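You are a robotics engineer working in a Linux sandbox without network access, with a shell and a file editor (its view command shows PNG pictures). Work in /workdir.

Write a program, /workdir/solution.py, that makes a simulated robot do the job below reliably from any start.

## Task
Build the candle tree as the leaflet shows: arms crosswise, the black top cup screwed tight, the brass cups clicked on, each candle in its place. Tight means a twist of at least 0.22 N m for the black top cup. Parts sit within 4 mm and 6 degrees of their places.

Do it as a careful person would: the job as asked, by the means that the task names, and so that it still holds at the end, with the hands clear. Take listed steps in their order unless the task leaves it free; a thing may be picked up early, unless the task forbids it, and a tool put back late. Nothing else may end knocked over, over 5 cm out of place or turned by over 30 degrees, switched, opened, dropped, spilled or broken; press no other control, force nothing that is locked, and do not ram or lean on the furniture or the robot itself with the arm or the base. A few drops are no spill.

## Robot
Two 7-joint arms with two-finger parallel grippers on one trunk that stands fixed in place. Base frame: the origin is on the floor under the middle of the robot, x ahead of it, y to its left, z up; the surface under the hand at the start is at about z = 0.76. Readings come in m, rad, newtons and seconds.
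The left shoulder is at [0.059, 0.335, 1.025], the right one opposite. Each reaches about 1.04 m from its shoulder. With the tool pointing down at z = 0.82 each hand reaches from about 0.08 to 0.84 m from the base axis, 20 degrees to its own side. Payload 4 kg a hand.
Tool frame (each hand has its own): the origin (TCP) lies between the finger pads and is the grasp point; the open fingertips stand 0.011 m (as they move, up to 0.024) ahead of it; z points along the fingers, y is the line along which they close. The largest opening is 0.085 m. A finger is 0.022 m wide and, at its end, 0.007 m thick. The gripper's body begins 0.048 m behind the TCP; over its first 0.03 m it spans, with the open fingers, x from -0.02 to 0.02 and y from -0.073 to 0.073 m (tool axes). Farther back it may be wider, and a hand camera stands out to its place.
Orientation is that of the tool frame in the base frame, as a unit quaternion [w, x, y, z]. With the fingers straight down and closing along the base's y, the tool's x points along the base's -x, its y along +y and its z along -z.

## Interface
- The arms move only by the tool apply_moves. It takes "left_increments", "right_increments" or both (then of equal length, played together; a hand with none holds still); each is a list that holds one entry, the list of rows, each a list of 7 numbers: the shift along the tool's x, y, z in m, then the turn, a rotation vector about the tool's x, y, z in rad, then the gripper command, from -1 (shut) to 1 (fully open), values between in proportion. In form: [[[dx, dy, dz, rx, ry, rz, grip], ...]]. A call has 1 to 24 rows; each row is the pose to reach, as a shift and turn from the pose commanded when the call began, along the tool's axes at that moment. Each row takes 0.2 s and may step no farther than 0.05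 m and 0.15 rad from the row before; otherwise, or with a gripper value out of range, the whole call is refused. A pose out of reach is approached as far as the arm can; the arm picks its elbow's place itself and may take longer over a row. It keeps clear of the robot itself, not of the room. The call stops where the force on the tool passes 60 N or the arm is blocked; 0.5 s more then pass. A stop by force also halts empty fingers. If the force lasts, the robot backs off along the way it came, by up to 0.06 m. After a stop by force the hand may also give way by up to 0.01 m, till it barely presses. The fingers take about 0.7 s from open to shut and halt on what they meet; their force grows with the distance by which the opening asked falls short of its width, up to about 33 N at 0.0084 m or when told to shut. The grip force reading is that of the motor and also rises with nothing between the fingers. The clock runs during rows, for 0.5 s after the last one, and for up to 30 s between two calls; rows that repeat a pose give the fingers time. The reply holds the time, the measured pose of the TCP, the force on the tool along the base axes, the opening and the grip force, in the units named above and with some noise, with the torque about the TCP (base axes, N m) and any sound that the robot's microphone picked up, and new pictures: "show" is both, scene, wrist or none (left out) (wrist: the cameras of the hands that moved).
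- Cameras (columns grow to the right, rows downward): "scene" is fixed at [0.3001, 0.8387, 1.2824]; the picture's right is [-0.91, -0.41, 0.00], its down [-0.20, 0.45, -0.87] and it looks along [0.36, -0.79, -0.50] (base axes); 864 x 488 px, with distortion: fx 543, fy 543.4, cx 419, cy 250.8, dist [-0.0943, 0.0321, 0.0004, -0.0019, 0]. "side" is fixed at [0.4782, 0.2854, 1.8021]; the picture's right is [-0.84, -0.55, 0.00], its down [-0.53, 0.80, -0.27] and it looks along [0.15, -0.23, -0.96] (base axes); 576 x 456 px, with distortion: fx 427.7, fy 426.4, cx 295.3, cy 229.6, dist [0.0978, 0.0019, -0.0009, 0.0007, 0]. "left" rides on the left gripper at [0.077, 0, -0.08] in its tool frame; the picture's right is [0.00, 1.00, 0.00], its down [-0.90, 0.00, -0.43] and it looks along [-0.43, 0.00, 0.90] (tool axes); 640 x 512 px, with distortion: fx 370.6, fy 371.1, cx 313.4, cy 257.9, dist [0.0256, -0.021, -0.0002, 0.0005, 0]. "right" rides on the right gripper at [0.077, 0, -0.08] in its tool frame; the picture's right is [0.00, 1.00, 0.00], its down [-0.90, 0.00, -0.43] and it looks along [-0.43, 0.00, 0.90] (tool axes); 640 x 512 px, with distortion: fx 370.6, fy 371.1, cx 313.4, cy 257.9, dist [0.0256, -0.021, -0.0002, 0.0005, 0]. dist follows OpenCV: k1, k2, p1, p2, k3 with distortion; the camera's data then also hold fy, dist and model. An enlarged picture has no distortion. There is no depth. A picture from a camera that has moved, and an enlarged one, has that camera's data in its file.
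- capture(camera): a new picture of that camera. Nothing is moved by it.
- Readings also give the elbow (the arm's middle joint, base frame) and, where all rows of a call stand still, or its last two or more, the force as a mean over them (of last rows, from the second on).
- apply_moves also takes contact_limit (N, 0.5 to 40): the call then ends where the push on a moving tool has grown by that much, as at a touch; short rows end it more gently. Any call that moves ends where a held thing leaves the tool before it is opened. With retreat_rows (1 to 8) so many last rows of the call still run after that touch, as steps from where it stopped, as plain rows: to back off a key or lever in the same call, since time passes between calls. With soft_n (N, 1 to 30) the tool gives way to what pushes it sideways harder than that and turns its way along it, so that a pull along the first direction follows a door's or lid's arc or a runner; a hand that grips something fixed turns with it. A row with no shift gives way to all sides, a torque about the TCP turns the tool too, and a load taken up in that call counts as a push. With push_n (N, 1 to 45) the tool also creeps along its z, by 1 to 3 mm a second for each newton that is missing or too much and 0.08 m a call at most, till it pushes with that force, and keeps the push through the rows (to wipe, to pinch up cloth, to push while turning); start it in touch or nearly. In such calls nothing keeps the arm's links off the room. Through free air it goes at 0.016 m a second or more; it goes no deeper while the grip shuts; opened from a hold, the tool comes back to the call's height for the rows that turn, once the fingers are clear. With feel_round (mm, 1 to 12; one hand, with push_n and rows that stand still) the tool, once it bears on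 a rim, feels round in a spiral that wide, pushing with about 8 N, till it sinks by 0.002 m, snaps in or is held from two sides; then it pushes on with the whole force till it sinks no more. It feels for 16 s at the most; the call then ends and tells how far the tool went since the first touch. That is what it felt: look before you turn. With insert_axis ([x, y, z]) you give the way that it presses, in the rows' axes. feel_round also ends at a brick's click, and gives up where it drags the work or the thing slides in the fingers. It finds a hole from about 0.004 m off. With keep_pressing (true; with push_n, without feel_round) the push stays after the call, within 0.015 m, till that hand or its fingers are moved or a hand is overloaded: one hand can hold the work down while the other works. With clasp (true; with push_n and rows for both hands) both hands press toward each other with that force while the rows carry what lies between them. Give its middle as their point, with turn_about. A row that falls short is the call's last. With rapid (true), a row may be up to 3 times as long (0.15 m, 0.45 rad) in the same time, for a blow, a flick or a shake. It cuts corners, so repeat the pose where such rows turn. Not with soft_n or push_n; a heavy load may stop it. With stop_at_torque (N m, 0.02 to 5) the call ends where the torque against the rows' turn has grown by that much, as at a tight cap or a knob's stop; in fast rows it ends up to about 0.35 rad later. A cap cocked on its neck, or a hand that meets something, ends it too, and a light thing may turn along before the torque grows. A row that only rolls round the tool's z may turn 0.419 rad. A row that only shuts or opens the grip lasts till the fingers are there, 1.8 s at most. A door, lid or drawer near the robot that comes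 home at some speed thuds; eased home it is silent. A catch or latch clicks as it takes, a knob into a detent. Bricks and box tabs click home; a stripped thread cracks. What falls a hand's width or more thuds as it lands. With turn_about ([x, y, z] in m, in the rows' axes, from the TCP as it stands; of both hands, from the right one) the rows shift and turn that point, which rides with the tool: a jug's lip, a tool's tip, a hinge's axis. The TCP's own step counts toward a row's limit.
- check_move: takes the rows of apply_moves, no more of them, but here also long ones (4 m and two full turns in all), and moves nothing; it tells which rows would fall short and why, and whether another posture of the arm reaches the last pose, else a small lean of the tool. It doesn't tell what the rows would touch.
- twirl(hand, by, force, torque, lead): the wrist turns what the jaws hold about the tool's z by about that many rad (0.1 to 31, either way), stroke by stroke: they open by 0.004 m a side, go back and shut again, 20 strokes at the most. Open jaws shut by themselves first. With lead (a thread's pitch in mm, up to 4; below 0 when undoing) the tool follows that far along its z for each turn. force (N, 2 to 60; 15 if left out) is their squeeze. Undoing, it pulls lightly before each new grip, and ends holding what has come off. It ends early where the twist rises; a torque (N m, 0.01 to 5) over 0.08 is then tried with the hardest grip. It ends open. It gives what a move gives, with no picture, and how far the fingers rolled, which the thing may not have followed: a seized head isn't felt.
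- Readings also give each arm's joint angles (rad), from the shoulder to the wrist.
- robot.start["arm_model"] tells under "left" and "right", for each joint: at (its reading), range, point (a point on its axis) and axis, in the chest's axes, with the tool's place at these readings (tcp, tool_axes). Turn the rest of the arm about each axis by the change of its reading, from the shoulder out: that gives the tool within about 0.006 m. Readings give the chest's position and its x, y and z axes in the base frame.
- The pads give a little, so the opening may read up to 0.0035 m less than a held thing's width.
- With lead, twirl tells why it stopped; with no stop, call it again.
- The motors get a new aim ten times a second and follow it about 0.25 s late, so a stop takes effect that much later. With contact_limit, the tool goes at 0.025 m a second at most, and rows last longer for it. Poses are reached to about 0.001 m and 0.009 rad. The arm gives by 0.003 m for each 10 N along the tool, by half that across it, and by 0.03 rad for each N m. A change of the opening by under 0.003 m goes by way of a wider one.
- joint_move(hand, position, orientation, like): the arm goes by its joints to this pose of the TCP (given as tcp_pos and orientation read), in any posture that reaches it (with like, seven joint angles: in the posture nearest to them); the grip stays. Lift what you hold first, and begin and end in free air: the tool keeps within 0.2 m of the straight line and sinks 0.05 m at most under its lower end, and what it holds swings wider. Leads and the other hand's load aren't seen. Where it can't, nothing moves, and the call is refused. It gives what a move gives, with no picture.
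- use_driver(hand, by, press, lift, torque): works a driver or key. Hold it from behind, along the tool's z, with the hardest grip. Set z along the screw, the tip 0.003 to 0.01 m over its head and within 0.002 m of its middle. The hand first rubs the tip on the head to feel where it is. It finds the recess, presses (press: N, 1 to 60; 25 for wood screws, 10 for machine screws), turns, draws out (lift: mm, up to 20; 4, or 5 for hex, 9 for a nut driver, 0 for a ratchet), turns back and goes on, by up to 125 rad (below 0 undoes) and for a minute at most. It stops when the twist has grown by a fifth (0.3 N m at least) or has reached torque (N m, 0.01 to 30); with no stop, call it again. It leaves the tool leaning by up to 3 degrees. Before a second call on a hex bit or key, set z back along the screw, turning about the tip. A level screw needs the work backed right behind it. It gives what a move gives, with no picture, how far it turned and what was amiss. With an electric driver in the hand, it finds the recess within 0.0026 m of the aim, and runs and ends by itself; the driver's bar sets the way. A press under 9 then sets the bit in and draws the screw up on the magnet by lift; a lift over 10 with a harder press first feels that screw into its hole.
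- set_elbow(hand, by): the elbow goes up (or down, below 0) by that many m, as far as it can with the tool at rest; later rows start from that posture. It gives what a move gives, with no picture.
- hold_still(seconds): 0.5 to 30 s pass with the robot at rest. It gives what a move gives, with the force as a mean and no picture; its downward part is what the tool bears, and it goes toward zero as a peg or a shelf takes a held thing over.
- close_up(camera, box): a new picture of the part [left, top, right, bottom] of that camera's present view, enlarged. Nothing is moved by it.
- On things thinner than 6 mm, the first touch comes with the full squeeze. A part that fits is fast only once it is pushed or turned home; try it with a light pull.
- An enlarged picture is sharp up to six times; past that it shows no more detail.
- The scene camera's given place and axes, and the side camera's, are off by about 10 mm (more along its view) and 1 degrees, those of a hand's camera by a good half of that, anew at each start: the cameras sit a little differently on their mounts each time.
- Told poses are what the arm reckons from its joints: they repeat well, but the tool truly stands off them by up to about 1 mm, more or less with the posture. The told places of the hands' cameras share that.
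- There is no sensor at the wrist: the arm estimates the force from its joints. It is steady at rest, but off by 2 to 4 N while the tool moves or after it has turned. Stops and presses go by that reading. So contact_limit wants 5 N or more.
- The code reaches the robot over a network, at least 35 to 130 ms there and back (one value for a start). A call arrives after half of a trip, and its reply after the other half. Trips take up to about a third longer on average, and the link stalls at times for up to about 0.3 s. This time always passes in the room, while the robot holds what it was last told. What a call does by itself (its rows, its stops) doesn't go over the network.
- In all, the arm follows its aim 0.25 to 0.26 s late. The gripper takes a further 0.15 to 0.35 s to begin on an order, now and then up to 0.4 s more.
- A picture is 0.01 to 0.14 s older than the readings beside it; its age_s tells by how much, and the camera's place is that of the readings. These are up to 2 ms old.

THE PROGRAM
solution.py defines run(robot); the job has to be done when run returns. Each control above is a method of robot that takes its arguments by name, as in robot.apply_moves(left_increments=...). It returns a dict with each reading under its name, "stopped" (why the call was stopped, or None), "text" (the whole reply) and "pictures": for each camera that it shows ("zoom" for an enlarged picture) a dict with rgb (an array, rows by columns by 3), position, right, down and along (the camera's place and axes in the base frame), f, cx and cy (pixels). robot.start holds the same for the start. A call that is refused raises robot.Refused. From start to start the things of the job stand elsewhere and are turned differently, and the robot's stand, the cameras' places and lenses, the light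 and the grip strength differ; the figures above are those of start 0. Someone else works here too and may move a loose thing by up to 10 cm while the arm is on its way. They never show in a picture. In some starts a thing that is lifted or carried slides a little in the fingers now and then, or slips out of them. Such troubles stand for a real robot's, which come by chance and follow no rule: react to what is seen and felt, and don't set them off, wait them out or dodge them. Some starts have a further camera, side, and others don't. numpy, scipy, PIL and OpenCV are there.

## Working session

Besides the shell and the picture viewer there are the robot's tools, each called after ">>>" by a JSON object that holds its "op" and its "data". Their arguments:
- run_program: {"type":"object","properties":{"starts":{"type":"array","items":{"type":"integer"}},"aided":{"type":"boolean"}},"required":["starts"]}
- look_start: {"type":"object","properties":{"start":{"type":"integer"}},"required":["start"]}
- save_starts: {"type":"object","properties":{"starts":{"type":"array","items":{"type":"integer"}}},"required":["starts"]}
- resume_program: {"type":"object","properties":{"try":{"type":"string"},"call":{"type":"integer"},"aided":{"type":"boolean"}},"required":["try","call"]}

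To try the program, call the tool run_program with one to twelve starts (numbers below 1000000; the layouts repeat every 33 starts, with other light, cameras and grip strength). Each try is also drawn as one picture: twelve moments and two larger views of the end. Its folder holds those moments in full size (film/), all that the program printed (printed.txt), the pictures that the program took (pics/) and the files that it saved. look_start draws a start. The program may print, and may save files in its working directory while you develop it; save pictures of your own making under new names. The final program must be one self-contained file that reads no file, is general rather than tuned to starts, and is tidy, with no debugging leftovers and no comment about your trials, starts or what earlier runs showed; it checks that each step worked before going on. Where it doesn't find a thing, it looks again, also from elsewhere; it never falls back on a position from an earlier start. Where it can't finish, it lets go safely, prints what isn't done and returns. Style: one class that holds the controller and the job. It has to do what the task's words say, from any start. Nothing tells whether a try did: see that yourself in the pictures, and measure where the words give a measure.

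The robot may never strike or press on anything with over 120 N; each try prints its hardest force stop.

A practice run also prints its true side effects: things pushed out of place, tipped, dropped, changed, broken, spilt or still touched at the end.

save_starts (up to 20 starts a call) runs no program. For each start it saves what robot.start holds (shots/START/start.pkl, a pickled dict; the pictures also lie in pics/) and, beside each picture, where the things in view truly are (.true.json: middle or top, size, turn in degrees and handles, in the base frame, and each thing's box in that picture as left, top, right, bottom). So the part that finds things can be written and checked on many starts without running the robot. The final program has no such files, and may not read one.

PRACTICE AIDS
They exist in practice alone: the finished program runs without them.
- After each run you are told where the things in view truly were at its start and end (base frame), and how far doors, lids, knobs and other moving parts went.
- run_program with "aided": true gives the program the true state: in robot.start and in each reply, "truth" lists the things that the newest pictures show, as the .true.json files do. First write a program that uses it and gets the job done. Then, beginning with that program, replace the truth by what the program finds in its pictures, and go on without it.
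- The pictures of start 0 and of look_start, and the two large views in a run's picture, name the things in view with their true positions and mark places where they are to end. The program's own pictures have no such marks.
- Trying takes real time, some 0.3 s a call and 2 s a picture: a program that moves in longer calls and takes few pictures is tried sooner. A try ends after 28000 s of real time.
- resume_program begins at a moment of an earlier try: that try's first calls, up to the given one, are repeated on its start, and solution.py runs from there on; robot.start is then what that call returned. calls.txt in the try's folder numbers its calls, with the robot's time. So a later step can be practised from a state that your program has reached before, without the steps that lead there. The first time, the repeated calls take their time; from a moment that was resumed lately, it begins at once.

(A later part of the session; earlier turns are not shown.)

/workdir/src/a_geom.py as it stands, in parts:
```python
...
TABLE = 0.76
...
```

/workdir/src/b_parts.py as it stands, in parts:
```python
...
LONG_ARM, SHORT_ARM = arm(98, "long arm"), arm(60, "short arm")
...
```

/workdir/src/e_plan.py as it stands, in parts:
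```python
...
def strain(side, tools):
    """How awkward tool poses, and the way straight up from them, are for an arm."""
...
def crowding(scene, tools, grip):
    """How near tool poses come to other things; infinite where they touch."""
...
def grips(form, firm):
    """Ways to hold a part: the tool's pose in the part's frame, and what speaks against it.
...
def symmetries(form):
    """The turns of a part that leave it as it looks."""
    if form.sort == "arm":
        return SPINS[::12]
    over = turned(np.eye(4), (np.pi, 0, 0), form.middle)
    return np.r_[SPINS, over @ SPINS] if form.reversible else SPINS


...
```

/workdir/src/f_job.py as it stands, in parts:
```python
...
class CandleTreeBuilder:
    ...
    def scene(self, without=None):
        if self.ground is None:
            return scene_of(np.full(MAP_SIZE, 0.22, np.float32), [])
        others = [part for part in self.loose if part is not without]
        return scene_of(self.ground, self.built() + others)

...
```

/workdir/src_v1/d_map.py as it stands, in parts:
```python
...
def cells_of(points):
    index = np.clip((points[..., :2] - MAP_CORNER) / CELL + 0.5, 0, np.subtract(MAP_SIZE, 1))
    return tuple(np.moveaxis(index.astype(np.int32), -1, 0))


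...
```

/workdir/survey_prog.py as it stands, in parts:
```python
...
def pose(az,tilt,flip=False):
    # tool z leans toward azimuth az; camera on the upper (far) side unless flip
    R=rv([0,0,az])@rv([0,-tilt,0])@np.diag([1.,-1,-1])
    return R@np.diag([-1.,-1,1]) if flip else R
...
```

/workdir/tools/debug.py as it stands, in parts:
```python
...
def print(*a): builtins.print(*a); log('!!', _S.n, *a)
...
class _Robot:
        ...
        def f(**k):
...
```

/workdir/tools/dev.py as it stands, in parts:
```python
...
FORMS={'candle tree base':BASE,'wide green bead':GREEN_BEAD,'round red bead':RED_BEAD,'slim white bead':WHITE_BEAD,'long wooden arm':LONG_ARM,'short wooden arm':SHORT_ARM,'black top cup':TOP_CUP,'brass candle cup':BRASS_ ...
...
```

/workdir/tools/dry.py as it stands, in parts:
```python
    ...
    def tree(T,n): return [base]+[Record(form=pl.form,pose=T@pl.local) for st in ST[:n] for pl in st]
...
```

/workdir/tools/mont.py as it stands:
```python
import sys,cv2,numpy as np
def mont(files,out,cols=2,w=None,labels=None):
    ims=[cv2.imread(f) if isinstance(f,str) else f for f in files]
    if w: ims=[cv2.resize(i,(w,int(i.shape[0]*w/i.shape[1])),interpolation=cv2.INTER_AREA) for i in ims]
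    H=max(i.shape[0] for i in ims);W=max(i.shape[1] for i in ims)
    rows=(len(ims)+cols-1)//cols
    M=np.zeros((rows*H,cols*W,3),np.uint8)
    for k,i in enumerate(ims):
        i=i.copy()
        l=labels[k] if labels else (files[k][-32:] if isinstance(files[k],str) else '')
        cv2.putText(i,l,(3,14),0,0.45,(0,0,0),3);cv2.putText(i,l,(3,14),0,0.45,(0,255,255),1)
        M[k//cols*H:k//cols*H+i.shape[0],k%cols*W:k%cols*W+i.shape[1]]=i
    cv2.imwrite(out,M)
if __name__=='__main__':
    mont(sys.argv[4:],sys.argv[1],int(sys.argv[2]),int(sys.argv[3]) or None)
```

>>> {"op": "resume_program", "data": {"try": "025_start63", "call": 321, "aided": true}}

```text
start 63: the program ran to its end; ended at 760 s after 12 calls; force stops 0; side effects: none; picture: runs/026_start63/film.png
truly, at the start (base frame, m): candle tree base middle [0.645, 0.015, 0.831], turned -90.0 degrees; wide green bead middle [0.474, 0.289, 0.784], turned -132.0 degrees; round red bead middle [0.53, 0.015, 0.778], turned 48.0 degrees; slim white bead middle [0.445, 0.218, 0.772], turned 105.0 degrees; long wooden arm middle [0.586, 0.424, 0.78], turned -140.0 degrees; short wooden arm middle [0.594, 0.324, 0.786], turned 11.0 degrees; green taper candle middle [0.587, -0.373, 0.788], turned -179.0 degrees; green taper candle middle [0.774, -0.271, 0.77], turned 90.0 degrees; white taper candle middle [0.645, -0.299, 0.807], turned 38.0 degrees; white taper candle middle [0.661, -0.194, 0.807], turned 7.0 degrees; red taper candle middle [0.78, -0.167, 0.77], turned 90.0 degrees; black top cup middle [0.585, -0.407, 0.775], turned -149.0 degrees; brass candle cup middle [0.509, -0.058, 0.775], turned 78.0 degrees; brass candle cup middle [0.454, -0.269, 0.775], turned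 111.0 degrees; brass candle cup middle [0.585, 0.131, 0.775], turned 18.0 degrees; brass candle cup middle [0.452, 0.024, 0.775], turned 61.0 degrees
truly, at the end (base frame, m): candle tree base middle [0.645, 0.015, 0.831], turned -90.0 degrees; wide green bead middle [0.645, 0.015, 0.797], turned 166.0 degrees; round red bead middle [0.646, 0.014, 0.84], turned 36.0 degrees; slim white bead middle [0.646, 0.014, 0.881], turned 146.0 degrees; long wooden arm middle [0.645, 0.015, 0.821], turned 90.0 degrees; short wooden arm middle [0.645, 0.015, 0.867], turned -1.0 degrees; green taper candle middle [0.552, -0.21, 0.807], turned -104.0 degrees; green taper candle middle [0.774, -0.271, 0.77], turned 90.0 degrees; white taper candle middle [0.645, -0.299, 0.807], turned 38.0 degrees; white taper candle middle [0.661, -0.194, 0.807], turned 7.0 degrees; red taper candle middle [0.78, -0.167, 0.77], turned 90.0 degrees; black top cup middle [0.645, 0.015, 0.909], turned -146.0 degrees; brass candle cup middle [0.509, -0.058, 0.775], turned 78.0 degrees; brass candle cup middle [0.454, -0.269, 0.775], turned 111.0 degrees; brass candle cup middle [0.585, 0.131, 0.775], turned 18.0 degrees; brass candle cup middle [0.452, 0.024, 0.775], turned 61.0 degrees
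start rel 21.0 base -90.0 Tz -0.17 w 0.043 gf 0.0
{'name': 'black top cup', 'centre': [0.645, 0.015, 0.909], 'size': [0.035, 0.035, 0.03], 'yaw': -69.0, 'tilt': 0, 'foot_top_z': [0.894, 0.924]}
twirl 0.1 rel -22.0 base -90.0 Tz -0.21 w 0.042 gf 0.1
     ['fingers rolled: 0.838', 'strokes: 2', 'stopped: the twist at the wrist rose to the torque asked for']
twirl 0.15 rel -37.0 base -90.0 Tz -0.13 w 0.042 gf 0.2
     ['fingers rolled: 0.192', 'strokes: 2', 'stopped: the twist at the wrist rose to the torque asked for']
twirl 0.22 rel -45.0 base -90.0 Tz -0.22 w 0.0413 gf 0.2
     ['fingers rolled: 0.035', 'strokes: 2', 'stopped: the twist at the wrist rose to the torque asked for']
twirl 0.22 rel -48.0 base -90.0 Tz -0.1 w 0.0413 gf 0.1
     ['fingers rolled: 0.035', 'strokes: 2', 'stopped: the twist at the wrist rose to the torque asked for']
twirl 0.3 rel -53.0 base -90.0 Tz -0.11 w 0.0413 gf 0.1
     ['fingers rolled: 0.017', 'strokes: 2', 'stopped: the twist at the wrist rose to the torque asked for']
twirl 0.3 rel -54.0 base -90.0 Tz 0.02 w 0.0413 gf 0.1
     ['fingers rolled: 2.496', 'strokes: 3']
twirl 0.4 rel -55.0 base -90.0 Tz -0.01 w 0.0427 gf 0.1
     ['fingers rolled: 2.496', 'strokes: 3']
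twirl 0.5 rel -55.0 base -90.0 Tz -0.04 w 0.0416 gf 0.0
     ['fingers rolled: 2.496', 'strokes: 2']
twirl 0.7 rel -56.0 base -90.0 Tz 0.16 w 0.0413 gf 0.0
     ['fingers rolled: 2.496', 'strokes: 2']
```

```bash
cd /workdir && sed -n 448,464p runs/025_start42/log.txt | cut -c1-200; sed -n 1506,1524p runs/025_start63/log.txt | cut -c1-220; python tools/mont.py v/m.png 3 520 runs/025_start42/f0427* runs/025_start42/f0429* runs/025_start63/f1264*
```

```text
   #419 fit locate_tree tree q0.61 moved [1.6 -1.5 -0.1] [-0.1 -0.  -2.8] err [0.5 -1.4 -0.1] tilt 0/0 dyaw -1.0
   screw 26.084 0.049 candle [722 17 831] y-92.0 t0; black [722 17 909] y114.0 t0;
      #420 825s l stroke 7 [721.8 21.8 933.3] F [-1.2 -2.   1.9] Tz 0.34 w27.5
   #421 fit locate_tree tree q0.57 moved [-0.4 -0.0 -0.7] [-0.3  0.1 -1. ] err [0.1 -1.4 -0.7] tilt 0/0 dyaw -1.0
   screw 26.433 0.017 candle [722 17 831] y-93.0 t0; black [722 17 909] y112.0 t0;
      #422 827s l set_fingers 3 [722.4 23.9 932.4] F [-1.5  0.  -0.9] Tz 0.17 w42.8
      #423 831s l fasten 16 [714.7 10.9 931.5] F [-0.3  1.6  0.5] Tz -0.19 w42.8
      #424 832s l settle 2 [714.5 10.7 931.5] F [-0.3  1.8  0.4] Tz -0.2 w42.8
      #425 834s l set_fingers 3 [713.9 11.5 931.8] F [-1.3  3.1  0.6] Tz -0.19 w27.5
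      #426 836s l stroke 7 [716.4 14.2 932.4] F [ 3.9  0.8 -1.2] Tz 0.01 w27.3
   #427 fit locate_tree tree q0.58 moved [-1.1 -0.8 -0.4] [ 0.1 -0.3 -0.3] err [-1.1 -1.5 -0.4] tilt 0/0 dyaw -1.3
   screw 26.782 0.005 candle [722 16 831] y-93.0 t0; black [721 16 909] y111.0 t0;
      #428 839s l stroke 7 [711.4 11.9 932.0] F [-0.6 -2.5  1.7] Tz 0.23 w27.3
   #429 fit locate_tree tree q0.18 moved [-0.7 -3.1 0.3] [ -0.2   0.  -10.9] err [3.5 -0.5 0.3] tilt 0/0 dyaw -4.2
!! 429 Setback: the tree isn't where it was.
      #430 841s l rise 4 [712.2 15.6 931.5] F [ 3.3  0.5 -8. ] Tz 0.16 w26.9 stopped in row 2 (left hand): the force on the tool changed by as much as was asked; the commanded pose now lies on the row
      #431 842s l lower 19 [712.1 15.6 931.5] F [0.  3.1 0.4] Tz -0.12 w26.9 stopped in row 4 (left hand): the force on the tool changed by as much as was asked; the commanded pose now lies on the row
      #1250 2111s r travel 12 [459.9 -231.7 856.9] F [ 0.1 -2.   0.3] Tz -0.07 w85.1 q [ 0.2  0.3 -0.   2.4  0.2 -0.  -0.1]
      #1252 2114s r travel 12 [540.1 -305.1 856.0] F [ 1.  -1.9  0.6] Tz 0.04 w85.1 q [-0.3  0.5 -0.3  2.1  0.2  0.1  0. ]
   #1253 fit examine red candle q0.94 moved [0.0 -0.0 0.0] [0.  0.8 0. ] err [0.6 0.1 -0.2] tilt 90/90
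== #1253 2114s real 4968s filled 12
 take red candle [578.6 -200.9 779.2] lean 90 right cost 4.3 tilt -1.25 [20.1 0.0 40.9] twist -1.8>1.8 to [648.5 8.0 906.7]
      #1255 2120s r travel 19 [578.4 -197.4 839.4] F [0.3 1.4 1.4] Tz -0.03 w33.9 q [ 0.7  0.9  0.6  1.4 -0.1  1.1 -1.8]
   #1256 fit sight red candle q0.90 moved [-0.2 -0.0 -0.5] [ 0.   0.4 -0.1] err [0.4 0.1 -0.3] tilt 90/90
   sight cover 0.98
      #1257 2122s r take 3 [578.3 -197.5 800.5] F [ 0.5 -0.3  2.1] Tz 0.01 w33.9
   #1258 fit sight red candle q0.79 moved [-0.2 0.2 -0.1] [-1.6 -0.7  0.3] err [0.2 0.3 0.1] tilt 92/90
   sight cover 0.96
      #1259 2124s r settle 2 [578.7 -197.5 799.8] F [ 0.3 -0.3  1.9] Tz -0.03 w33.9
      #1260 2125s r set_fingers 3 [578.6 -197.6 799.7] F [ 0.5 -0.3  1.8] Tz -0.05 w19.9
      #1261 2130s r travel 20 [621.5 -98.5 936.9] F [ 1.6 -0.2  0.3] Tz -0.25 w19.9 q [ 0.9  0.8  0.3  1.2  0.6  1.2 -0.5]
      #1262 2134s r travel 19 [663.1 -5.3 1021.6] F [0.5 2.3 3.1] Tz -0.21 w19.9 q [1.  1.  0.2 0.9 1.1 1.5 1.2]
   #1263 fit look_in_hand red candle q0.87 moved [0.1 -0.0 0.8] [ 0.  -0.4  0.1] err [0.2 0.3 0.5] tilt 1/0
   #1264 fit locate_tree tree q0.00 moved [0.0 0.0 0.0] [ 0.  0. -0.] err [0.5 0.0 0.0] tilt 0/0 dyaw -1.7
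!! 1264 Setback: the tree isn't where it was.
      #1265 2138s r rise 3 [663.0 -5.6 1051.3] F [-0.1  0.  -2.4] Tz 0.02 w19.9
```

View /workdir/v/m.png

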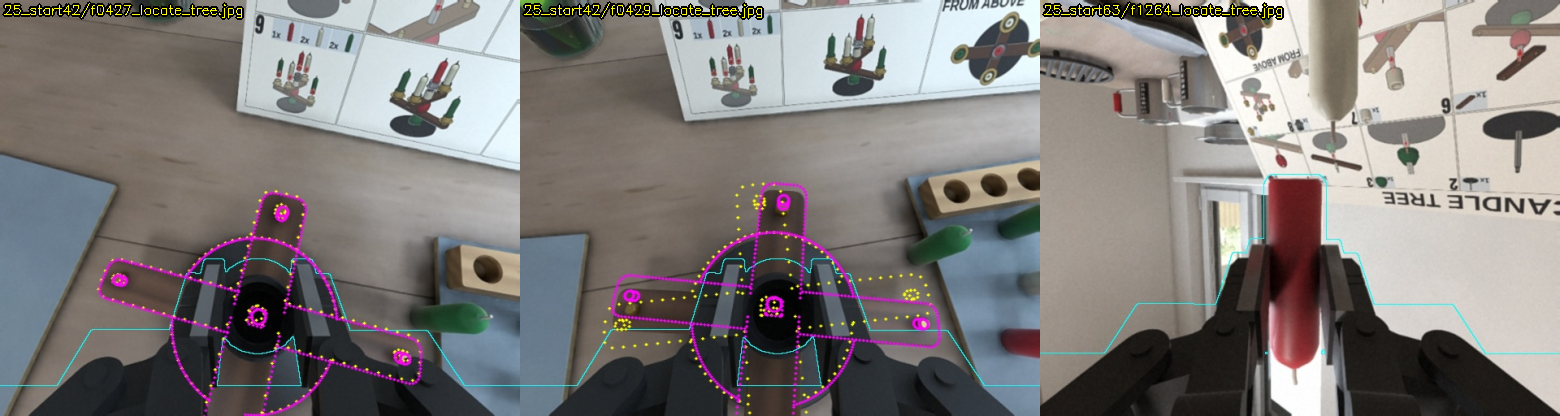

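```bash
cd /workdir && grep -E "^ take|survey|!!| post" runs/025_start58/log.txt | cut -c1-900; echo; grep -E "^ take|!!| post" runs/025_start49/log.txt | cut -c1-200 | head -24; grep survey runs/025_start49/log.txt | sed -n '1p;2p' | cut -c1-900; cat tools/dry.py
```

```text
 post [718.7 -61.9 760.0] 78.291 err [-0.3 0.1 0.0] tilt 0/0 dyaw -0.7
 survey [0.97, 0.95] green bead [0.759 0.069 0.775] 0 r0.55; long arm [0.59  0.358 0.775] 3 r0.74; red bead [ 0.565 -0.073  0.778] 0 r0.79; short arm [0.565 0.146 0.774] 24 r0.76; white bead [0.626 0.199 0.78 ] 0 r0.66; black top cup [ 0.534 -0.285  0.775] 0 r0.60; brass cup [ 0.733 -0.263  0.784] 0 r0.69; brass cup [ 0.578 -0.146  0.775] 0 r0.62; brass cup [ 0.675 -0.443  0.775] 0 r0.53; brass cup [ 0.746 -0.372  0.781] 0 r0.49; green candle [ 0.67  -0.211  0.807] 0 r0.66; green candle [ 0.796 -0.362  0.811] 0 r0.39; white candle [ 0.591 -0.237  0.807] 0 r0.82; white candle [ 0.644 -0.308  0.807] 0 r0.81; red candle [ 0.846 -0.151  0.77 ] 90 r0.91;
 take green bead [759.0 69.0 775.0] lean 0 right cost 0.7 tilt 0.78 [-8.0 0.0 26.2] twist -0.6>-0.6 to [718.7 -61.9 782.0]
 take red candle [845.9 -150.6 770.2] lean 90 right cost 6.0 tilt 1.85 [-22.4 0.0 18.1] twist 1.3>-1.3 to [610.0 -485.9 770.2]
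 take long arm [589.9 358.1 774.5] lean 3 left cost 1.2 tilt 0.55 [-33.2 0.0 27.8] twist -0.3>-0.5 to [610.0 478.0 760.0]
 take long arm [609.6 478.3 769.0] lean 0 left cost 0.2 tilt 0.55 [-6.6 0.0 27.8] twist -0.5>-0.6 to [610.0 510.0 760.0]
 take long arm [610.3 509.8 769.0] lean 0 left cost 0.2 tilt 0.55 [-6.6 0.0 27.8] twist -0.6>-0.5 to [610.0 478.0 760.0]
 take long arm [610.0 478.1 769.0] lean 0 left cost 0.2 tilt 0.55 [-6.6 0.0 27.8] twist -0.5>-0.6 to [610.0 510.0 760.0]
 take red bead [565.5 -73.4 778.0] lean 0 left cost 0.2 tilt 0.55 [-6.0 0.0 34.9] twist -0.6>-0.6 to [610.0 384.0 760.0]
 take green candle [670.2 -211.0 807.2] lean 0 right cost 0.2 tilt 0.30 [-3.8 0.0 67.9] twist 0.1>0.1 to [658.0 -244.0 769.0]
 take brass cup [577.6 -145.5 775.0] lean 0 right cost 0.2 tilt 0.55 [-6.6 0.0 40.3] twist -0.7>-0.4 to [692.0 106.0 760.0]
 take brass cup [692.0 106.0 775.0] lean 0 right cost 0.1 tilt 0.55 [-6.6 0.0 40.3] twist 0.2>0.2 to [722.0 110.0 760.0]
 take brass cup [722.0 110.0 775.0] lean 0 right cost 0.1 tilt 0.55 [-6.6 0.0 40.3] twist 0.2>0.2 to [692.0 106.0 760.0]
 take brass cup [692.0 106.0 775.0] lean 0 right cost 0.1 tilt 0.55 [-6.6 0.0 40.3] twist 0.2>0.2 to [722.0 110.0 760.0]
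 take brass cup [722.0 110.0 775.0] lean 0 right cost 0.1 tilt 0.55 [-6.6 0.0 40.3] twist 0.2>0.2 to [692.0 106.0 760.0]
 take brass cup [692.0 106.0 775.0] lean 0 right cost 0.1 tilt 0.55 [-6.6 0.0 40.3] twist 0.2>0.2 to [722.0 110.0 760.0]
 take brass cup [722.0 110.0 775.0] lean 0 right cost 0.1 tilt 0.55 [-6.6 0.0 40.3] twist 0.2>0.2 to [692.0 106.0 760.0]
 take brass cup [692.0 106.0 775.0] lean 0 right cost 0.1 tilt 0.55 [-6.6 0.0 40.3] twist 0.2>0.2 to [722.0 110.0 760.0]
 take brass cup [722.0 110.0 775.0] lean 0 right cost 0.1 tilt 0.55 [-6.6 0.0 40.3] twist 0.2>0.2 to [692.0 106.0 760.0]
 take brass cup [692.0 106.0 775.0] lean 0 right cost 0.1 tilt 0.55 [-6.6 0.0 40.3] twist 0.2>0.2 to [722.0 110.0 760.0]
!! 321 Not fitted: long arm, red bead, short arm, white bead, black top cup, brass cup, brass cup, brass cup, brass cup, green candle, green candle, white candle, white candle, red candle.

 post [576.9 102.2 760.0] -165.163 err [-0.1 -0.8 0.0] tilt 0/0 dyaw -1.2
 take green bead [652.1 -25.6 775.0] lean 0 left cost 0.9 tilt 0.78 [-8.0 0.0 26.2] twist -1.1>-0.6 to [576.9 102.2 782.0]
 take long arm [567.7 499.4 775.6] lean 3 left cost 0.9 tilt 0.55 [-33.2 0.0 27.8] twist -1.1>0.7 to [577.1 102.2 812.1]
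 take red bead [448.1 134.0 778.0] lean 0 left cost 0.7 tilt 1.00 [-9.7 0.0 31.4] twist -1.1>-0.6 to [577.2 101.7 822.2]
 take short arm [483.5 340.4 778.0] lean 0 left cost 0.7 tilt 0.00 [0.0 0.0 25.6] twist -0.2>-0.9 to [577.2 101.5 857.6]
 take white bead [721.8 242.2 773.0] lean 90 left cost 3.0 tilt -0.55 [11.1 0.0 29.9] twist -0.2>-1.4 to [577.5 102.0 867.8]
 take black top cup [505.0 -26.7 775.0] lean 0 left cost 0.3 tilt 0.55 [-6.6 0.0 40.3] twist 0.8>0.7 to [577.4 102.3 893.5]
 take brass cup [476.1 -287.6 784.0] lean 0 left cost 0.5 tilt 0.55 [-6.6 0.0 40.3] twist -0.3>-1.4 to [676.5 114.9 821.6]
 take brass cup [501.6 -185.3 784.0] lean 0 left cost 0.3 tilt 0.55 [-6.6 0.0 40.3] twist 0.5>-0.6 to [572.1 163.3 867.9]
 take brass cup [608.8 -309.2 775.0] lean 0 right cost 0.2 tilt 0.55 [-6.6 0.0 40.3] twist 0.7>0.5 to [586.8 43.6 868.3]
 take brass cup [618.7 -247.4 781.9] lean 0 right cost 0.3 tilt 0.55 [-6.6 0.0 40.3] twist 0.9>0.4 to [480.5 92.2 820.9]
 take green candle [568.2 -182.7 807.2] lean 0 left cost 0.0 tilt 0.30 [-3.8 0.0 57.9] twist 0.1>-0.1 to [675.4 116.2 832.5]
 take white candle [599.3 -93.0 807.2] lean 0 left cost 0.0 tilt 0.30 [-3.8 0.0 57.9] twist -0.1>-0.1 to [572.4 163.3 880.6]
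 take white candle [635.2 -178.7 807.2] lean 0 right cost 0.0 tilt 0.30 [-3.8 0.0 57.9] twist 0.2>0.2 to [578.0 -178.0 769.0]
 take white candle [578.0 -178.0 807.2] lean 0 right cost 0.1 tilt 0.30 [-3.8 0.0 57.9] twist -0.3>-0.3 to [548.0 -178.0 769.0]
 take white candle [548.0 -178.0 807.2] lean 0 right cost 0.1 tilt 0.30 [-3.8 0.0 57.9] twist 0.5>0.5 to [530.0 -202.0 769.0]
 take white candle [530.0 -202.0 807.2] lean 0 right cost 0.1 tilt 0.30 [-3.8 0.0 57.9] twist 0.5>0.5 to [530.0 -172.0 769.0]
 take white candle [530.0 -172.0 807.2] lean 0 right cost 0.1 tilt 0.30 [-3.8 0.0 57.9] twist 0.5>0.5 to [530.0 -202.0 769.0]
 take white candle [530.0 -202.0 807.2] lean 0 right cost 0.1 tilt 0.30 [-3.8 0.0 57.9] twist 0.5>0.5 to [530.0 -172.0 769.0]
 take white candle [530.0 -172.0 807.2] lean 0 right cost 0.1 tilt 0.30 [-3.8 0.0 57.9] twist 0.5>0.5 to [530.0 -202.0 769.0]
 take white candle [530.0 -202.0 807.2] lean 0 right cost 0.1 tilt 0.30 [-3.8 0.0 57.9] twist 0.5>0.5 to [530.0 -172.0 769.0]
 take white candle [530.0 -172.0 807.2] lean 0 right cost 0.1 tilt 0.30 [-3.8 0.0 57.9] twist 0.5>0.3 to [586.2 43.7 880.0]
!! 564 Setback: there is no way to take the green candle.
!! 614 Setback: there is no way to take the green candle.
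 survey [0.98, 0.96] green bead [ 0.652 -0.026  0.775] 0 r0.61; long arm [0.568 0.5   0.777] 4 r0.61; red bead [0.448 0.134 0.778] 0 r0.79; short arm [0.484 0.341 0.778] 0 r0.76; white bead [0.722 0.242 0.773] 90 r0.73; black top cup [ 0.505 -0.027  0.775] 0 r0.55; brass cup [ 0.502 -0.185  0.784] 0 r0.59; brass cup [ 0.476 -0.288  0.784] 0 r0.55; brass cup [ 0.609 -0.309  0.775] 0 r0.54; brass cup [ 0.619 -0.247  0.782] 0 r0.52; green candle [ 0.77  -0.127  0.77 ] 90 r0.77; green candle [ 0.568 -0.183  0.807] 0 r0.59; white candle [ 0.635 -0.179  0.807] 0 r0.71; white candle [ 0.599 -0.093  0.807] 0 r0.70; red candle [ 0.772 -0.158  0.77 ] 90 r0.76;
 survey [0.98, 0.96] green candle [ 0.769 -0.128  0.77 ] 90 r0.78; red candle [ 0.771 -0.158  0.77 ] 90 r0.81;
from dev import *
from multiprocessing import Pool
BY={f.name:f for f in FORMS.values()}
def sn(f): return f.name[0]+f.name[1]+f.name.split()[-1][:2]
def diag(s,sc,p):
    r=[];c=[]
    for g in grips(p.form,False):
        picks=p.pose@symmetries(p.form)@g.pose; picks=picks[picks[:,2,2]<-.28]
        r+=list(np.isfinite(np.minimum(strain('left',picks),strain('right',picks)))); c+=list(np.isfinite(crowding(sc,picks,g)))
    r=np.array(r);c=np.array(c)
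    V=survey(s); v=best_views(V,p)[0]; k=1 if p.form.sort=='arm' else 1.8
    im=cv2.getRectSubPix(draw(v,[p],k),(240,240),tuple(map(float,project(v,middle_of(p))*k)))
    h=cv2.applyColorMap(np.uint8(np.sqrt(np.clip((sc.heights-TABLE)/.12,0,1))*255),cv2.COLORMAP_TURBO); i,j=cells_of(middle_of(p)); n=int(136/k)
    h=cv2.resize(cv2.getRectSubPix(h,(n,n),(float(j),float(i))),(240,240),interpolation=0)[::-1,::-1]
    mont([np.hstack([im,h])],'v/stuck_%02d_%s_%d.png'%(s,sn(p.form),j),1,None,['%d %s reach %d clear %d both %d %s'%(s,sn(p.form),r.sum(),c.sum(),(r&c).sum(),middle_of(p))])
def one(s):
    g,area,P=pickle.load(open(f'world/{s}.pkl','rb')); P=[Record(form=BY[n],pose=p) for n,p in P]
    for p in P: p.pose=at_rest(p)
    base=P.pop(0); yaw=np.radians([t for t in truth(s) if 'base' in t['name']][0]['yaw']); t0=time.time(); ST=places_on_tree()
    def tree(T,n): return [base]+[Record(form=pl.form,pose=T@pl.local) for st in ST[:n] for pl in st]
    def room(T,p): return norm((spine(Record(form=LONG_ARM,pose=T))[:,None]-spine(p))[...,:2]).min()-.021-p.form.radius
    def cost(T):
        sc=scene_of(g,tree(T,6))
        return sum(min(10,access(sc,Record(form=pl.form,pose=T@pl.local),True)) for pl in ST[6])+sum(40*max(0,.05-room(T,p)) for p in P if p.form not in(GREEN_BEAD,LONG_ARM) ) if 0 else sum(min(10,access(sc,Record(form=pl.form,pose=T@pl.local),True)) for pl in ST[6])+sum(40*max(0,.05-room(T,p)) for p in P)
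    T=base.pose=min([pose_of((*base.pose[:2,3],TABLE))@spin(yaw+a) for a in (0,np.pi/2)],key=cost); built=[base]; out=['%d cost %.1f %s %.0f:'%(s,cost(T),T[:2,3].round(2),np.degrees(wrapped(heading(T[:3,0]),np.pi)))]
    def num(p): return [any(pl.form is p.form for pl in st) for st in ST].index(True)
    def others(p): return [q for q in P if q is not p]
    def aside(p):
        sc=scene_of(g,built+others(p)); w=None; spots=free_spots(sc,area,p,T[:3,3])
        for lying in (0,1):
            for spot in spots:
                G=resting_poses(sc,p.form,spot,lying)
                if not w and len(G): w=(transfers(sc,p,G,grips(p.form,False)) or [None])[0]
        if not w: diag(s,sc,p); out.append('**%s STUCK**'%sn(p.form)); return False
        out.append('[%s %.0f>%.0f %.1f]'%(sn(p.form),np.degrees(lean(p.pose)),np.degrees(lean(w.goal)),w.cost)); p.pose=w.goal; p.pose=at_rest(p); return True
    for k,step in enumerate(ST):
        if k==1:
            for p in P:
                if p.form is not LONG_ARM and norm(middle_of(p)[:2]-T[:2,3])<.2 and access(scene_of(g,tree(T,num(p)+(num(p)>5))+[q for q in P if num(q)>num(p)]),p,False)>5: out.append('pre:'); aside(p)
        for pl in sorted(step,key=lambda pl:-norm((T@pl.local)[:2,3]-(0,-.2))):
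            for k in range(3):
                W=sorted([w for p in P if p.form is pl.form for w in transfers(scene_of(g,built+others(p)),p,T@pl.local@symmetries(p.form)[:24],grips(p.form,True))[:1]],key=lambda w:w.cost)
                if W:
                    w=W[0]; out.append('%s %s%.1f/%+.0f'%(sn(pl.form),w.side[0],w.cost,10*np.arcsin(w.grip.pose[0,2]))+'!'*(w.cost>6).item()); P=others(w.part); break
                p=[p for p in P if p.form is pl.form][0]
                if not aside(p): P=others(p); break
            built.append(Record(form=pl.form,pose=T@pl.local))
    if len(sys.argv)==1: out=[o for o in out if any(c in o for c in '![*:')]
    return ' '.join(out)+' %.0fs'%(time.time()-t0)
if __name__=='__main__':
    os.system('rm -f v/stuck*')
    for r in Pool(2).imap(one,[int(a) for a in sys.argv[1:]] or range(33)): print(r,flush=True)
    F=sorted(glob.glob('v/stuck*'))
    if F: mont([cv2.imread(f) for f in F],'v/a.png',4)
```

```bash
cd /workdir && ls runs/025_start49/film | tail -5; ls runs/025_start49/pics | head -20; python tools/mont.py v/m.png 2 800 runs/025_start49/film/$(ls runs/025_start49/film | tail -1) runs/025_start58/film/$(ls runs/025_start58/film | tail -1)
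```

```text
07_1037s.png
08_1282s.png
09_1580s.png
10_1958s.png
11_2222s.png
000_left.json
000_left.png
000_right.json
000_right.png
000_scene.json
000_scene.png
000_side.json
000_side.png
005_left.json
005_left.png
008_left.json
008_left.png
010_left.json
010_left.png
013_left.json
013_left.png
015_left.json
015_left.png
018_left.json
018_left.png
```

View /workdir/v/m.png

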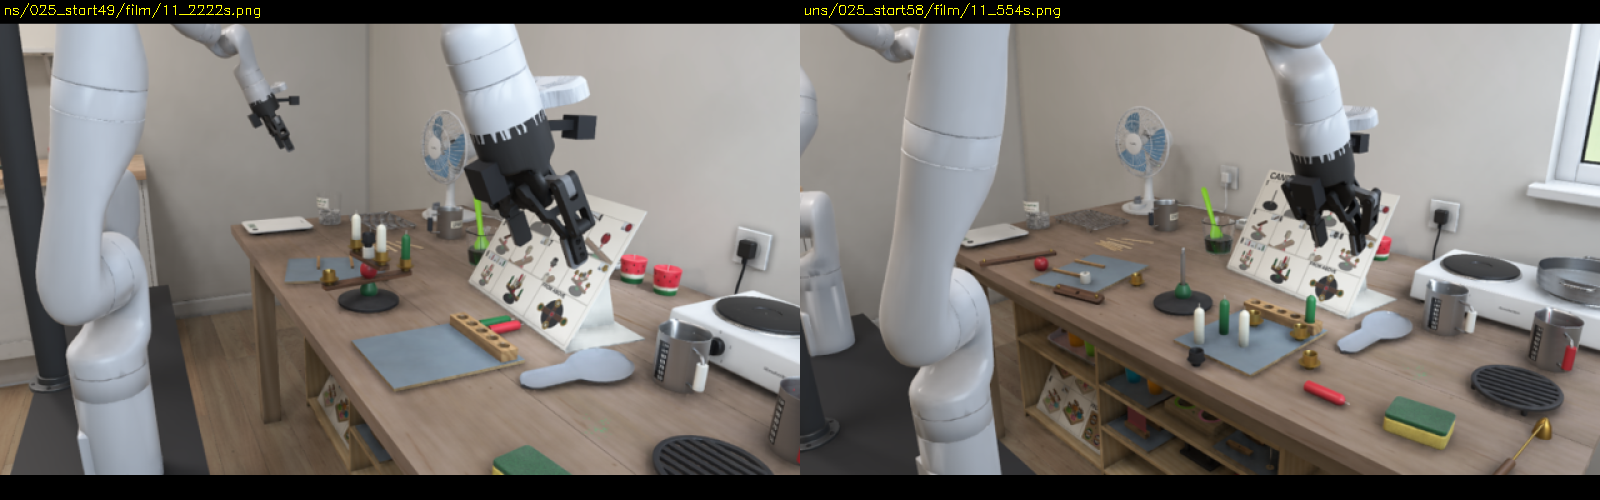

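```bash
cd /workdir && grep -c check runs/025_start58/log.txt runs/025_start49/log.txt; grep check runs/025_start58/log.txt | head -5; grep check runs/025_start49/log.txt | head -8; grep -c " check " runs/025*/log.txt; cat tools/dev.py | head -60; ls tools world | head -70 | tr '\n' ' '
```

```text
runs/025_start58/log.txt:1
runs/025_start49/log.txt:1
END #322 554s real 905s cpu 61s {'apply_moves': 613, 'capture': 34, 'joint_move': 14, 'close_up': 124, 'check_move': 20}
END #1107 2222s real 4056s cpu 328s {'apply_moves': 2838, 'capture': 304, 'joint_move': 182, 'close_up': 331, 'check_move': 39}
runs/025_start33/log.txt:0
runs/025_start34/log.txt:0
runs/025_start35/log.txt:0
runs/025_start40/log.txt:0
runs/025_start42/log.txt:0
runs/025_start44/log.txt:2
runs/025_start45/log.txt:0
runs/025_start46/log.txt:0
runs/025_start49/log.txt:0
runs/025_start52/log.txt:0
runs/025_start58/log.txt:0
runs/025_start63/log.txt:0
import os
os.environ['OMP_NUM_THREADS']=os.environ['OPENBLAS_NUM_THREADS']='1'
import sys,json,glob,pickle,time; sys.path[:0]=['/workdir/src','/workdir/tools']
import importlib
globals().update({k:v for k,v in vars(importlib.import_module(sorted(f[:-3] for f in os.listdir('/workdir/src') if f.endswith('.py'))[-1])).items() if not k.startswith('__')})
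from mont import mont
cv2.setNumThreads(1)
np.set_printoptions(precision=3,suppress=True,linewidth=200)
FORMS={'candle tree base':BASE,'wide green bead':GREEN_BEAD,'round red bead':RED_BEAD,'slim white bead':WHITE_BEAD,'long wooden arm':LONG_ARM,'short wooden arm':SHORT_ARM,'black top cup':TOP_CUP,'brass candle cup':BRASS_CUP,'green taper candle':GREEN_CANDLE,'white taper candle':WHITE_CANDLE,'red taper candle':RED_CANDLE}
def pic(f):
    j=json.load(open(f[:-3]+'json')); j['rgb']=cv2.imread(f)[...,::-1].copy(); return j
def told(j): return pose_of(j['position'],Rotation.from_matrix(np.array([j['right'],j['down'],j['along']]).T).as_matrix())@inverse(MOUNT)
CAMS=pickle.load(open('/workdir/cams.pkl','rb'))
def survey(s):
    out=[]
    for h in('left','right'):
        P=[pic(f) for f in sorted(glob.glob(f'/workdir/sv/{s}/pics/*_{h}.png'))[1:]]; V=[view_of(p) for p in P]
        tone=np.median([tones(v.levels[3][:40]) for v in V],(0,1,2))
        out+=[situate(v,CAMS[s,h],told(p),.085,tone) for v,p in zip(V,P)]
    return out
def truth(s):
    T={}
    for f in sorted(glob.glob(f'/workdir/shots/{s%33}/pics/*.true.json')):
        for t in json.load(open(f))['things']: T.setdefault((t['name'],tuple(t['centre'])),t)
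    return [T[k] for k in sorted(T)]
def draw(v,parts,scale=1):
    im=cv2.resize(np.uint8(np.clip(v.levels[0],0,255))[...,::-1],None,fx=scale,fy=scale,interpolation=cv2.INTER_CUBIC)
    for p in parts:
        for u in (project(v,outline(p.form,p.pose,v.pose[:3,3])[0])+.5)*scale-.5:
            if np.abs(u).max()<9000: cv2.circle(im,(int(u[0]*16),int(u[1]*16)),12,(255,0,255),-1,cv2.LINE_AA,4)
    return im
def crop(V,p,size=200):
    c=placed(p.pose,p.form.middle); v=(best_views(V,p) or V)[0]; sc=size/(p.form.reach*2.6*900)
    return cv2.getRectSubPix(draw(v,[p],sc),(size,size),tuple(map(float,project(v,c)*sc)))
tools: ba.py build.py col.py debug.py dev.py dev0.py dig.py dry.py exp.py f2.py f3.py f4.py f5.py fing.py kin.py last.sh leaf.py mkworld.py mont.py odd.py prof.py scr.py stats.py sub.py summ.py tfind.py tmask.py  world: 0.pkl 1.pkl 10.pkl 11.pkl 12.pkl 13.pkl 14.pkl 15.pkl 16.pkl 17.pkl 18.pkl 19.pkl 2.pkl 20.pkl 21.pkl 22.pkl 23.pkl 24.pkl 25.pkl 26.pkl 27.pkl 28.pkl 29.pkl 3.pkl 30.pkl 31.pkl 32.pkl 4.pkl 5.pkl 6.pkl 7.pkl 8.pkl 9.pkl 
```

```bash
cd /workdir && cat tools/mkworld.py; nproc; cat > tools/st.py <<'EOF'
"""offline job from a state pickle"""
from dev import *
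import f_job
BY={f.name:f for f in FORMS.values()}
def _unpack(o):
    k,v=o
    return BY[v] if k=='F' else Record(**_unpack(('D',v))) if k=='R' else [_unpack(x) for x in v] if k=='L' else {a:_unpack(b) for a,b in v.items()} if k=='D' else v
START={s+k:v for s in('left','right') for k,v in (('_orientation',[0,1,0,0]),('_tcp_pos',[.5,0,1.1]),('_width',.085))}
def blank(cls=CandleTreeBuilder): return cls(Record(start=START,Refused=KeyError))
def load(f,cls=CandleTreeBuilder):
    job=blank(cls); old=_unpack(pickle.load(open(f,'rb')))
    for h in job.hands: vars(job.hands[h]).update(vars(old['hands'][h]))
    for p,q in zip(job.places,sum(old.pop('steps'),[])): vars(p).update(filled=q.filled,fast=q.fast,turned=q.turned)
    del old['hands']; vars(job).update(old); return job
def heightmap(h,box=(.35,1.0,-.65,.65),k=2):
    im=cv2.applyColorMap(np.uint8(np.sqrt(np.clip((h-TABLE)/.16,0,1))*255),cv2.COLORMAP_TURBO)
    (i0,i1),(j0,j1)=cells_of(np.array([[box[0],box[2]],[box[1],box[3]]]))
    return cv2.resize(im[i0:i1,j0:j1],None,fx=k,fy=k,interpolation=0)[::-1,::-1].copy()
EOF
cd tools && cat > t1.py <<'EOF'
from st import *
j=load(sorted(glob.glob('../runs/025_start58/state*'))[-1]); pl=j.steps[1][0]; p=[p for p in j.loose if p.form is LONG_ARM][0]; sc=j.scene(p)
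goals=j.tree@pl.local@symmetries(pl.form)
for g in grips(LONG_ARM,True)[::3]:
    t=goals@g.pose; print(round(np.arctan2(g.pose[0,2],-g.pose[2,2]),2),g.pose[:3,3],strain('left',t),strain('right',t),crowding(sc,t,g))
a=heightmap(j.scene().heights,k=1.3)
j=load(sorted(glob.glob('../runs/025_start49/state*'))[-1])
mont([a,heightmap(j.scene().heights,k=1.3)],'../v/a.png',2)
EOF
python t1.py | awk 'NR%2'
```

```text
from dev import *
from multiprocessing import Pool
R=pickle.load(open('found.pkl','rb')); BY={f.name:f for f in FORMS.values()}
def mosaic(V):
    L=[from_above(v,np.clip(v.levels[0]*np.exp(4.9-v.tone[2]),0,255),0) for v in V]
    W=[from_above(v,v.clear,0)/(.01+norm(PLACES-v.pose[:2,3])) for v in V]
    return np.take_along_axis(np.array(L),np.argmax(W,0)[None,...,None],0)[0][::-1,::-1,::-1]
def one(s):
    V=survey(s); P=[Record(form=BY[r[1]],pose=r[7]) for r in R if r[0]==s and r[2] in('ok','BAD')]
    g,a=ground_of(V,P); os.makedirs('world',exist_ok=True)
    pickle.dump((g,a,[(p.form.name,p.pose) for p in P]),open(f'world/{s}.pkl','wb'))
    im=np.uint8(show(with_parts(g,P))*.5+mosaic(V)*.5); im[(grown(a,1)>a)[::-1,::-1]]=255
    return im[20:400,80:760]
def show(g): return cv2.applyColorMap(np.uint8(np.sqrt(np.clip(g/.28,0,1))*255),cv2.COLORMAP_TURBO)[::-1,::-1].copy()
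if __name__=='__main__':
    S=[int(a) for a in sys.argv[1:]] or range(33)
    G=Pool(2).map(one,S); mont(G,'v/a.png',3 if len(S)<13 else 5,640 if len(S)<13 else 384,[str(s) for s in S])
2
0.0 [-0.08   0.     0.026] [inf inf] [0.757   inf] [0. 0.]
0.0 [0.08  0.    0.026] [inf inf] [  inf 1.227] [0. 0.]
0.0 [0.053 0.    0.027] [inf inf] [  inf 1.854] [0. 0.]
0.3 [0.023 0.    0.028] [inf inf] [0.819   inf] [inf inf]
0.3 [-0.004  0.     0.029] [inf inf] [0.442   inf] [inf inf]
0.55 [-0.033  0.     0.028] [inf inf] [0.154   inf] [0. 0.]
0.55 [-0.06   0.     0.029] [inf inf] [0.164   inf] [0. 0.]
0.78 [-0.089  0.     0.026] [inf inf] [0.176   inf] [0.4 0. ]
0.78 [0.071 0.    0.026] [inf inf] [0.12  inf] [inf inf]
0.78 [0.045 0.    0.028] [inf inf] [0.128   inf] [inf inf]
1.0 [0.016 0.    0.024] [inf inf] [0.137   inf] [inf inf]
1.0 [-0.011  0.     0.025] [inf inf] [0.146   inf] [0. 0.]
-0.3 [-0.023  0.     0.028] [inf inf] [  inf 1.406] [inf inf]
-0.3 [-0.05   0.     0.029] [inf inf] [  inf 1.978] [inf inf]
-0.55 [-0.073  0.     0.028] [inf inf] [  inf 0.943] [inf inf]
-0.55 [0.087 0.    0.028] [inf inf] [  inf 0.637] [0.  0.4]
-0.55 [0.06  0.    0.029] [inf inf] [  inf 0.658] [0.  0.4]
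-0.78 [0.035 0.    0.026] [inf inf] [  inf 0.678] [ 0. inf]
-0.78 [0.009 0.    0.028] [inf inf] [  inf 0.698] [0.4 0.4]
-1.0 [-0.016  0.     0.024] [inf inf] [  inf 0.717] [inf inf]
-1.0 [-0.043  0.     0.025] [inf inf] [  inf 0.736] [inf inf]
```

View /workdir/v/a.png

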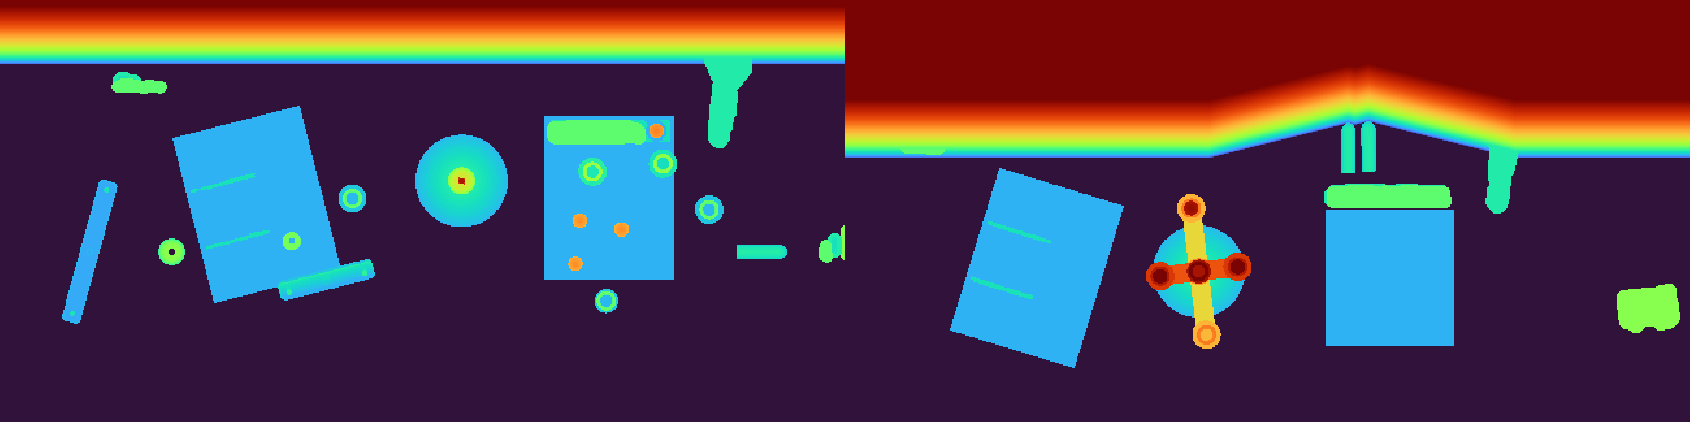

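```bash
cd /workdir && grep -E "^ survey|^ take|!!" runs/025_start42/log.txt | head -12 | cut -c1-260; sed -n 88,135p runs/025_start42/log.txt | cut -c1-175 | sed 's/stopped in row/ST/; s/the force on the tool changed.*//' | awk 'NR<16 || NR>42'; grep " check " runs/025_start44/log.txt | cut -c1-220
```

```text
 survey [0.96, 0.95] green bead [ 0.696 -0.096  0.775] 0 r0.57; long arm [0.693 0.42  0.774] 22 r0.81; red bead [0.575 0.046 0.778] 0 r0.77; short arm [0.756 0.151 0.769] 0 r0.66; white bead [0.756 0.224 0.782] 0 r0.70; black top cup [ 0.526 -0.212  0.775] 0 r
 take green bead [695.8 -95.7 775.0] lean 0 right cost 1.1 tilt 0.78 [-8.0 0.0 26.2] twist -1.0>-0.5 to [720.4 17.1 782.0]
 take long arm [692.3 419.0 772.9] lean 18 left cost 1.6 tilt -0.30 [101.9 0.0 37.8] twist -0.4>-0.7 to [610.0 530.0 760.0]
 take long arm [610.4 531.1 769.0] lean 0 left cost 0.7 tilt 1.00 [-10.6 0.0 24.0] twist -0.6>-1.1 to [721.9 19.5 812.1]
!! 131 Setback: the long arm doesn't go on.
 survey [0.96, 0.95] long arm [0.747 0.155 0.769] 163 r0.21; red bead [0.575 0.047 0.778] 0 r0.77; white bead [0.756 0.224 0.782] 0 r0.70; black top cup [ 0.526 -0.212  0.775] 0 r0.51; brass cup [ 0.642 -0.303  0.782] 0 r0.54; brass cup [ 0.582 -0.059  0.775] 
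 take red bead [575.3 46.7 778.0] lean 0 left cost 0.5 tilt 1.00 [-9.7 0.0 31.4] twist 0.5>0.2 to [720.4 17.3 822.0]
!! 198 Setback: no short arm is to be seen.
 survey [0.96, 0.95] short arm [0.756 0.151 0.769] 0 r0.60; white bead [0.756 0.223 0.782] 0 r0.68; black top cup [ 0.525 -0.212  0.775] 0 r0.51; brass cup [ 0.554 -0.279  0.778] 50 r0.56; brass cup [ 0.642 -0.303  0.784] 0 r0.54; brass cup [ 0.717 -0.386  0.7
 take short arm [756.1 150.6 769.0] lean 0 left cost 2.3 tilt 0.55 [53.1 0.0 37.8] twist 0.0>-0.5 to [608.0 490.0 760.0]
 take short arm [608.2 489.7 769.0] lean 0 left cost 0.2 tilt 0.55 [-6.6 0.0 27.8] twist -0.5>0.5 to [720.6 17.7 858.0]
 take white bead [755.7 222.8 782.0] lean 0 left cost 0.4 tilt 0.55 [-6.6 0.0 35.9] twist -0.4>-0.3 to [720.5 17.4 867.5]
      #92 197s l set_fingers 3 [602.4 535.4 784.4] F [ 0.4 -0.2  0. ] Tz 0.09 w27.9
      #93 202s l travel 20 [671.9 28.8 945.4] F [-0.5  0.  -1.4] Tz 0.28 w27.9 q [-0.4  1.3 -1.2  1.2  0.2  0.9  1.3]
   #94 fit look_in_hand long arm q0.61 moved [1.5 -0.3 -3.7] [-0.  -1.4 -0.2] err [0.4 -0.4 3.7] tilt 2/0 dyaw -0.6
   #95 fit locate_tree tree q0.91 moved [-0.4 -2.0 0.0] [-0.1 -0.1  0. ] err [0.5 -1.6 0.0] tilt 0/0 dyaw -0.5
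   #96 fit locate_tree tree q0.88 moved [0.0 -0.1 0.0] [-0. -0.  0.] err [0.6 -1.8 0.1] tilt 0/0 dyaw -0.5
      #97 206s l travel 12 [721.0 26.2 934.5] F [-0.3 -0.7 -0.4] Tz 0.4 w27.9 q [-0.3  1.3 -1.2  0.9  0.2  1.   1.4]
   #98 fit look_in_hand long arm q0.61 moved [0.0 0.0 -0.2] [-0.1  0.  -0.1] err [0.5 -0.2 3.1] tilt 0/2 dyaw -0.5
      #99 207s l settle 2 [721.5 26.1 925.1] F [ 0.2 -0.5 -0.5] Tz 0.18 w27.9
      #100 208s l settle 1 [721.5 26.1 925.3] F [ 0.3 -0.5  0.1] Tz 0.13 w27.9
      #101 208s l settle 1 [720.7 25.5 926.6] F [ 1.  -0.9 -0.9] Tz 0.03 w27.9
      #102 209s l settle 1 [721.0 25.3 925.3] F [ 0.9 -0.9 -1.5] Tz 0.12 w27.9
      #103 213s l lower 15 [721.2 27.0 899.1] F [-0.9  2.5  1.2] Tz 0.01 w27.9
      #104 217s l lower 15 [721.2 27.0 836.2] F [-0.5  2.9  6.3] Tz 0.04 w27.9
      #105 218s l lower 2 [721.2 27.0 835.8] F [-1.3  3.2  9.9] Tz 0.01 w27.9
 slide_on long arm False [0.1 1.4 3.3]
      #131 281s l rise 7 [721.7 25.2 944.1] F [ 0.7 -0.8 -2. ] Tz -0.49 w27.9
!! 131 Setback: the long arm doesn't go on.
      #132 283s l rise 3 [721.2 25.6 975.0] F [ 0.2 -0.1  0.6] Tz -0.01 w27.9
      #133 287s l lower 17 [721.4 27.1 920.9] F [-1.8  1.9  0.1] Tz 0.02 w27.9 ST 16 (left hand): 
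      #134 289s l set_fingers 3 [721.5 25.5 922.0] F [-0.1  0.9  0.7] Tz 0.12 w40.7
      #135 290s l set_fingers 3 [721.5 25.5 922.1] F [-0.3  1.   0.9] Tz 0.14 w40.7
   #45 check left hand would fall short: row 7, 8, 9, 10, 11, 12 (row 7: joint 1, 6 at its end (1 is at the shoulder); short by 0.042 m and 0.175 rad; another posture of the arm reach
   #46 check left hand would fall short: row 7, 8, 9, 10, 11, 12 (row 7: joint 1, 6 at its end (1 is at the shoulder); short by 0.042 m and 0.175 rad; another posture of the arm reach
```

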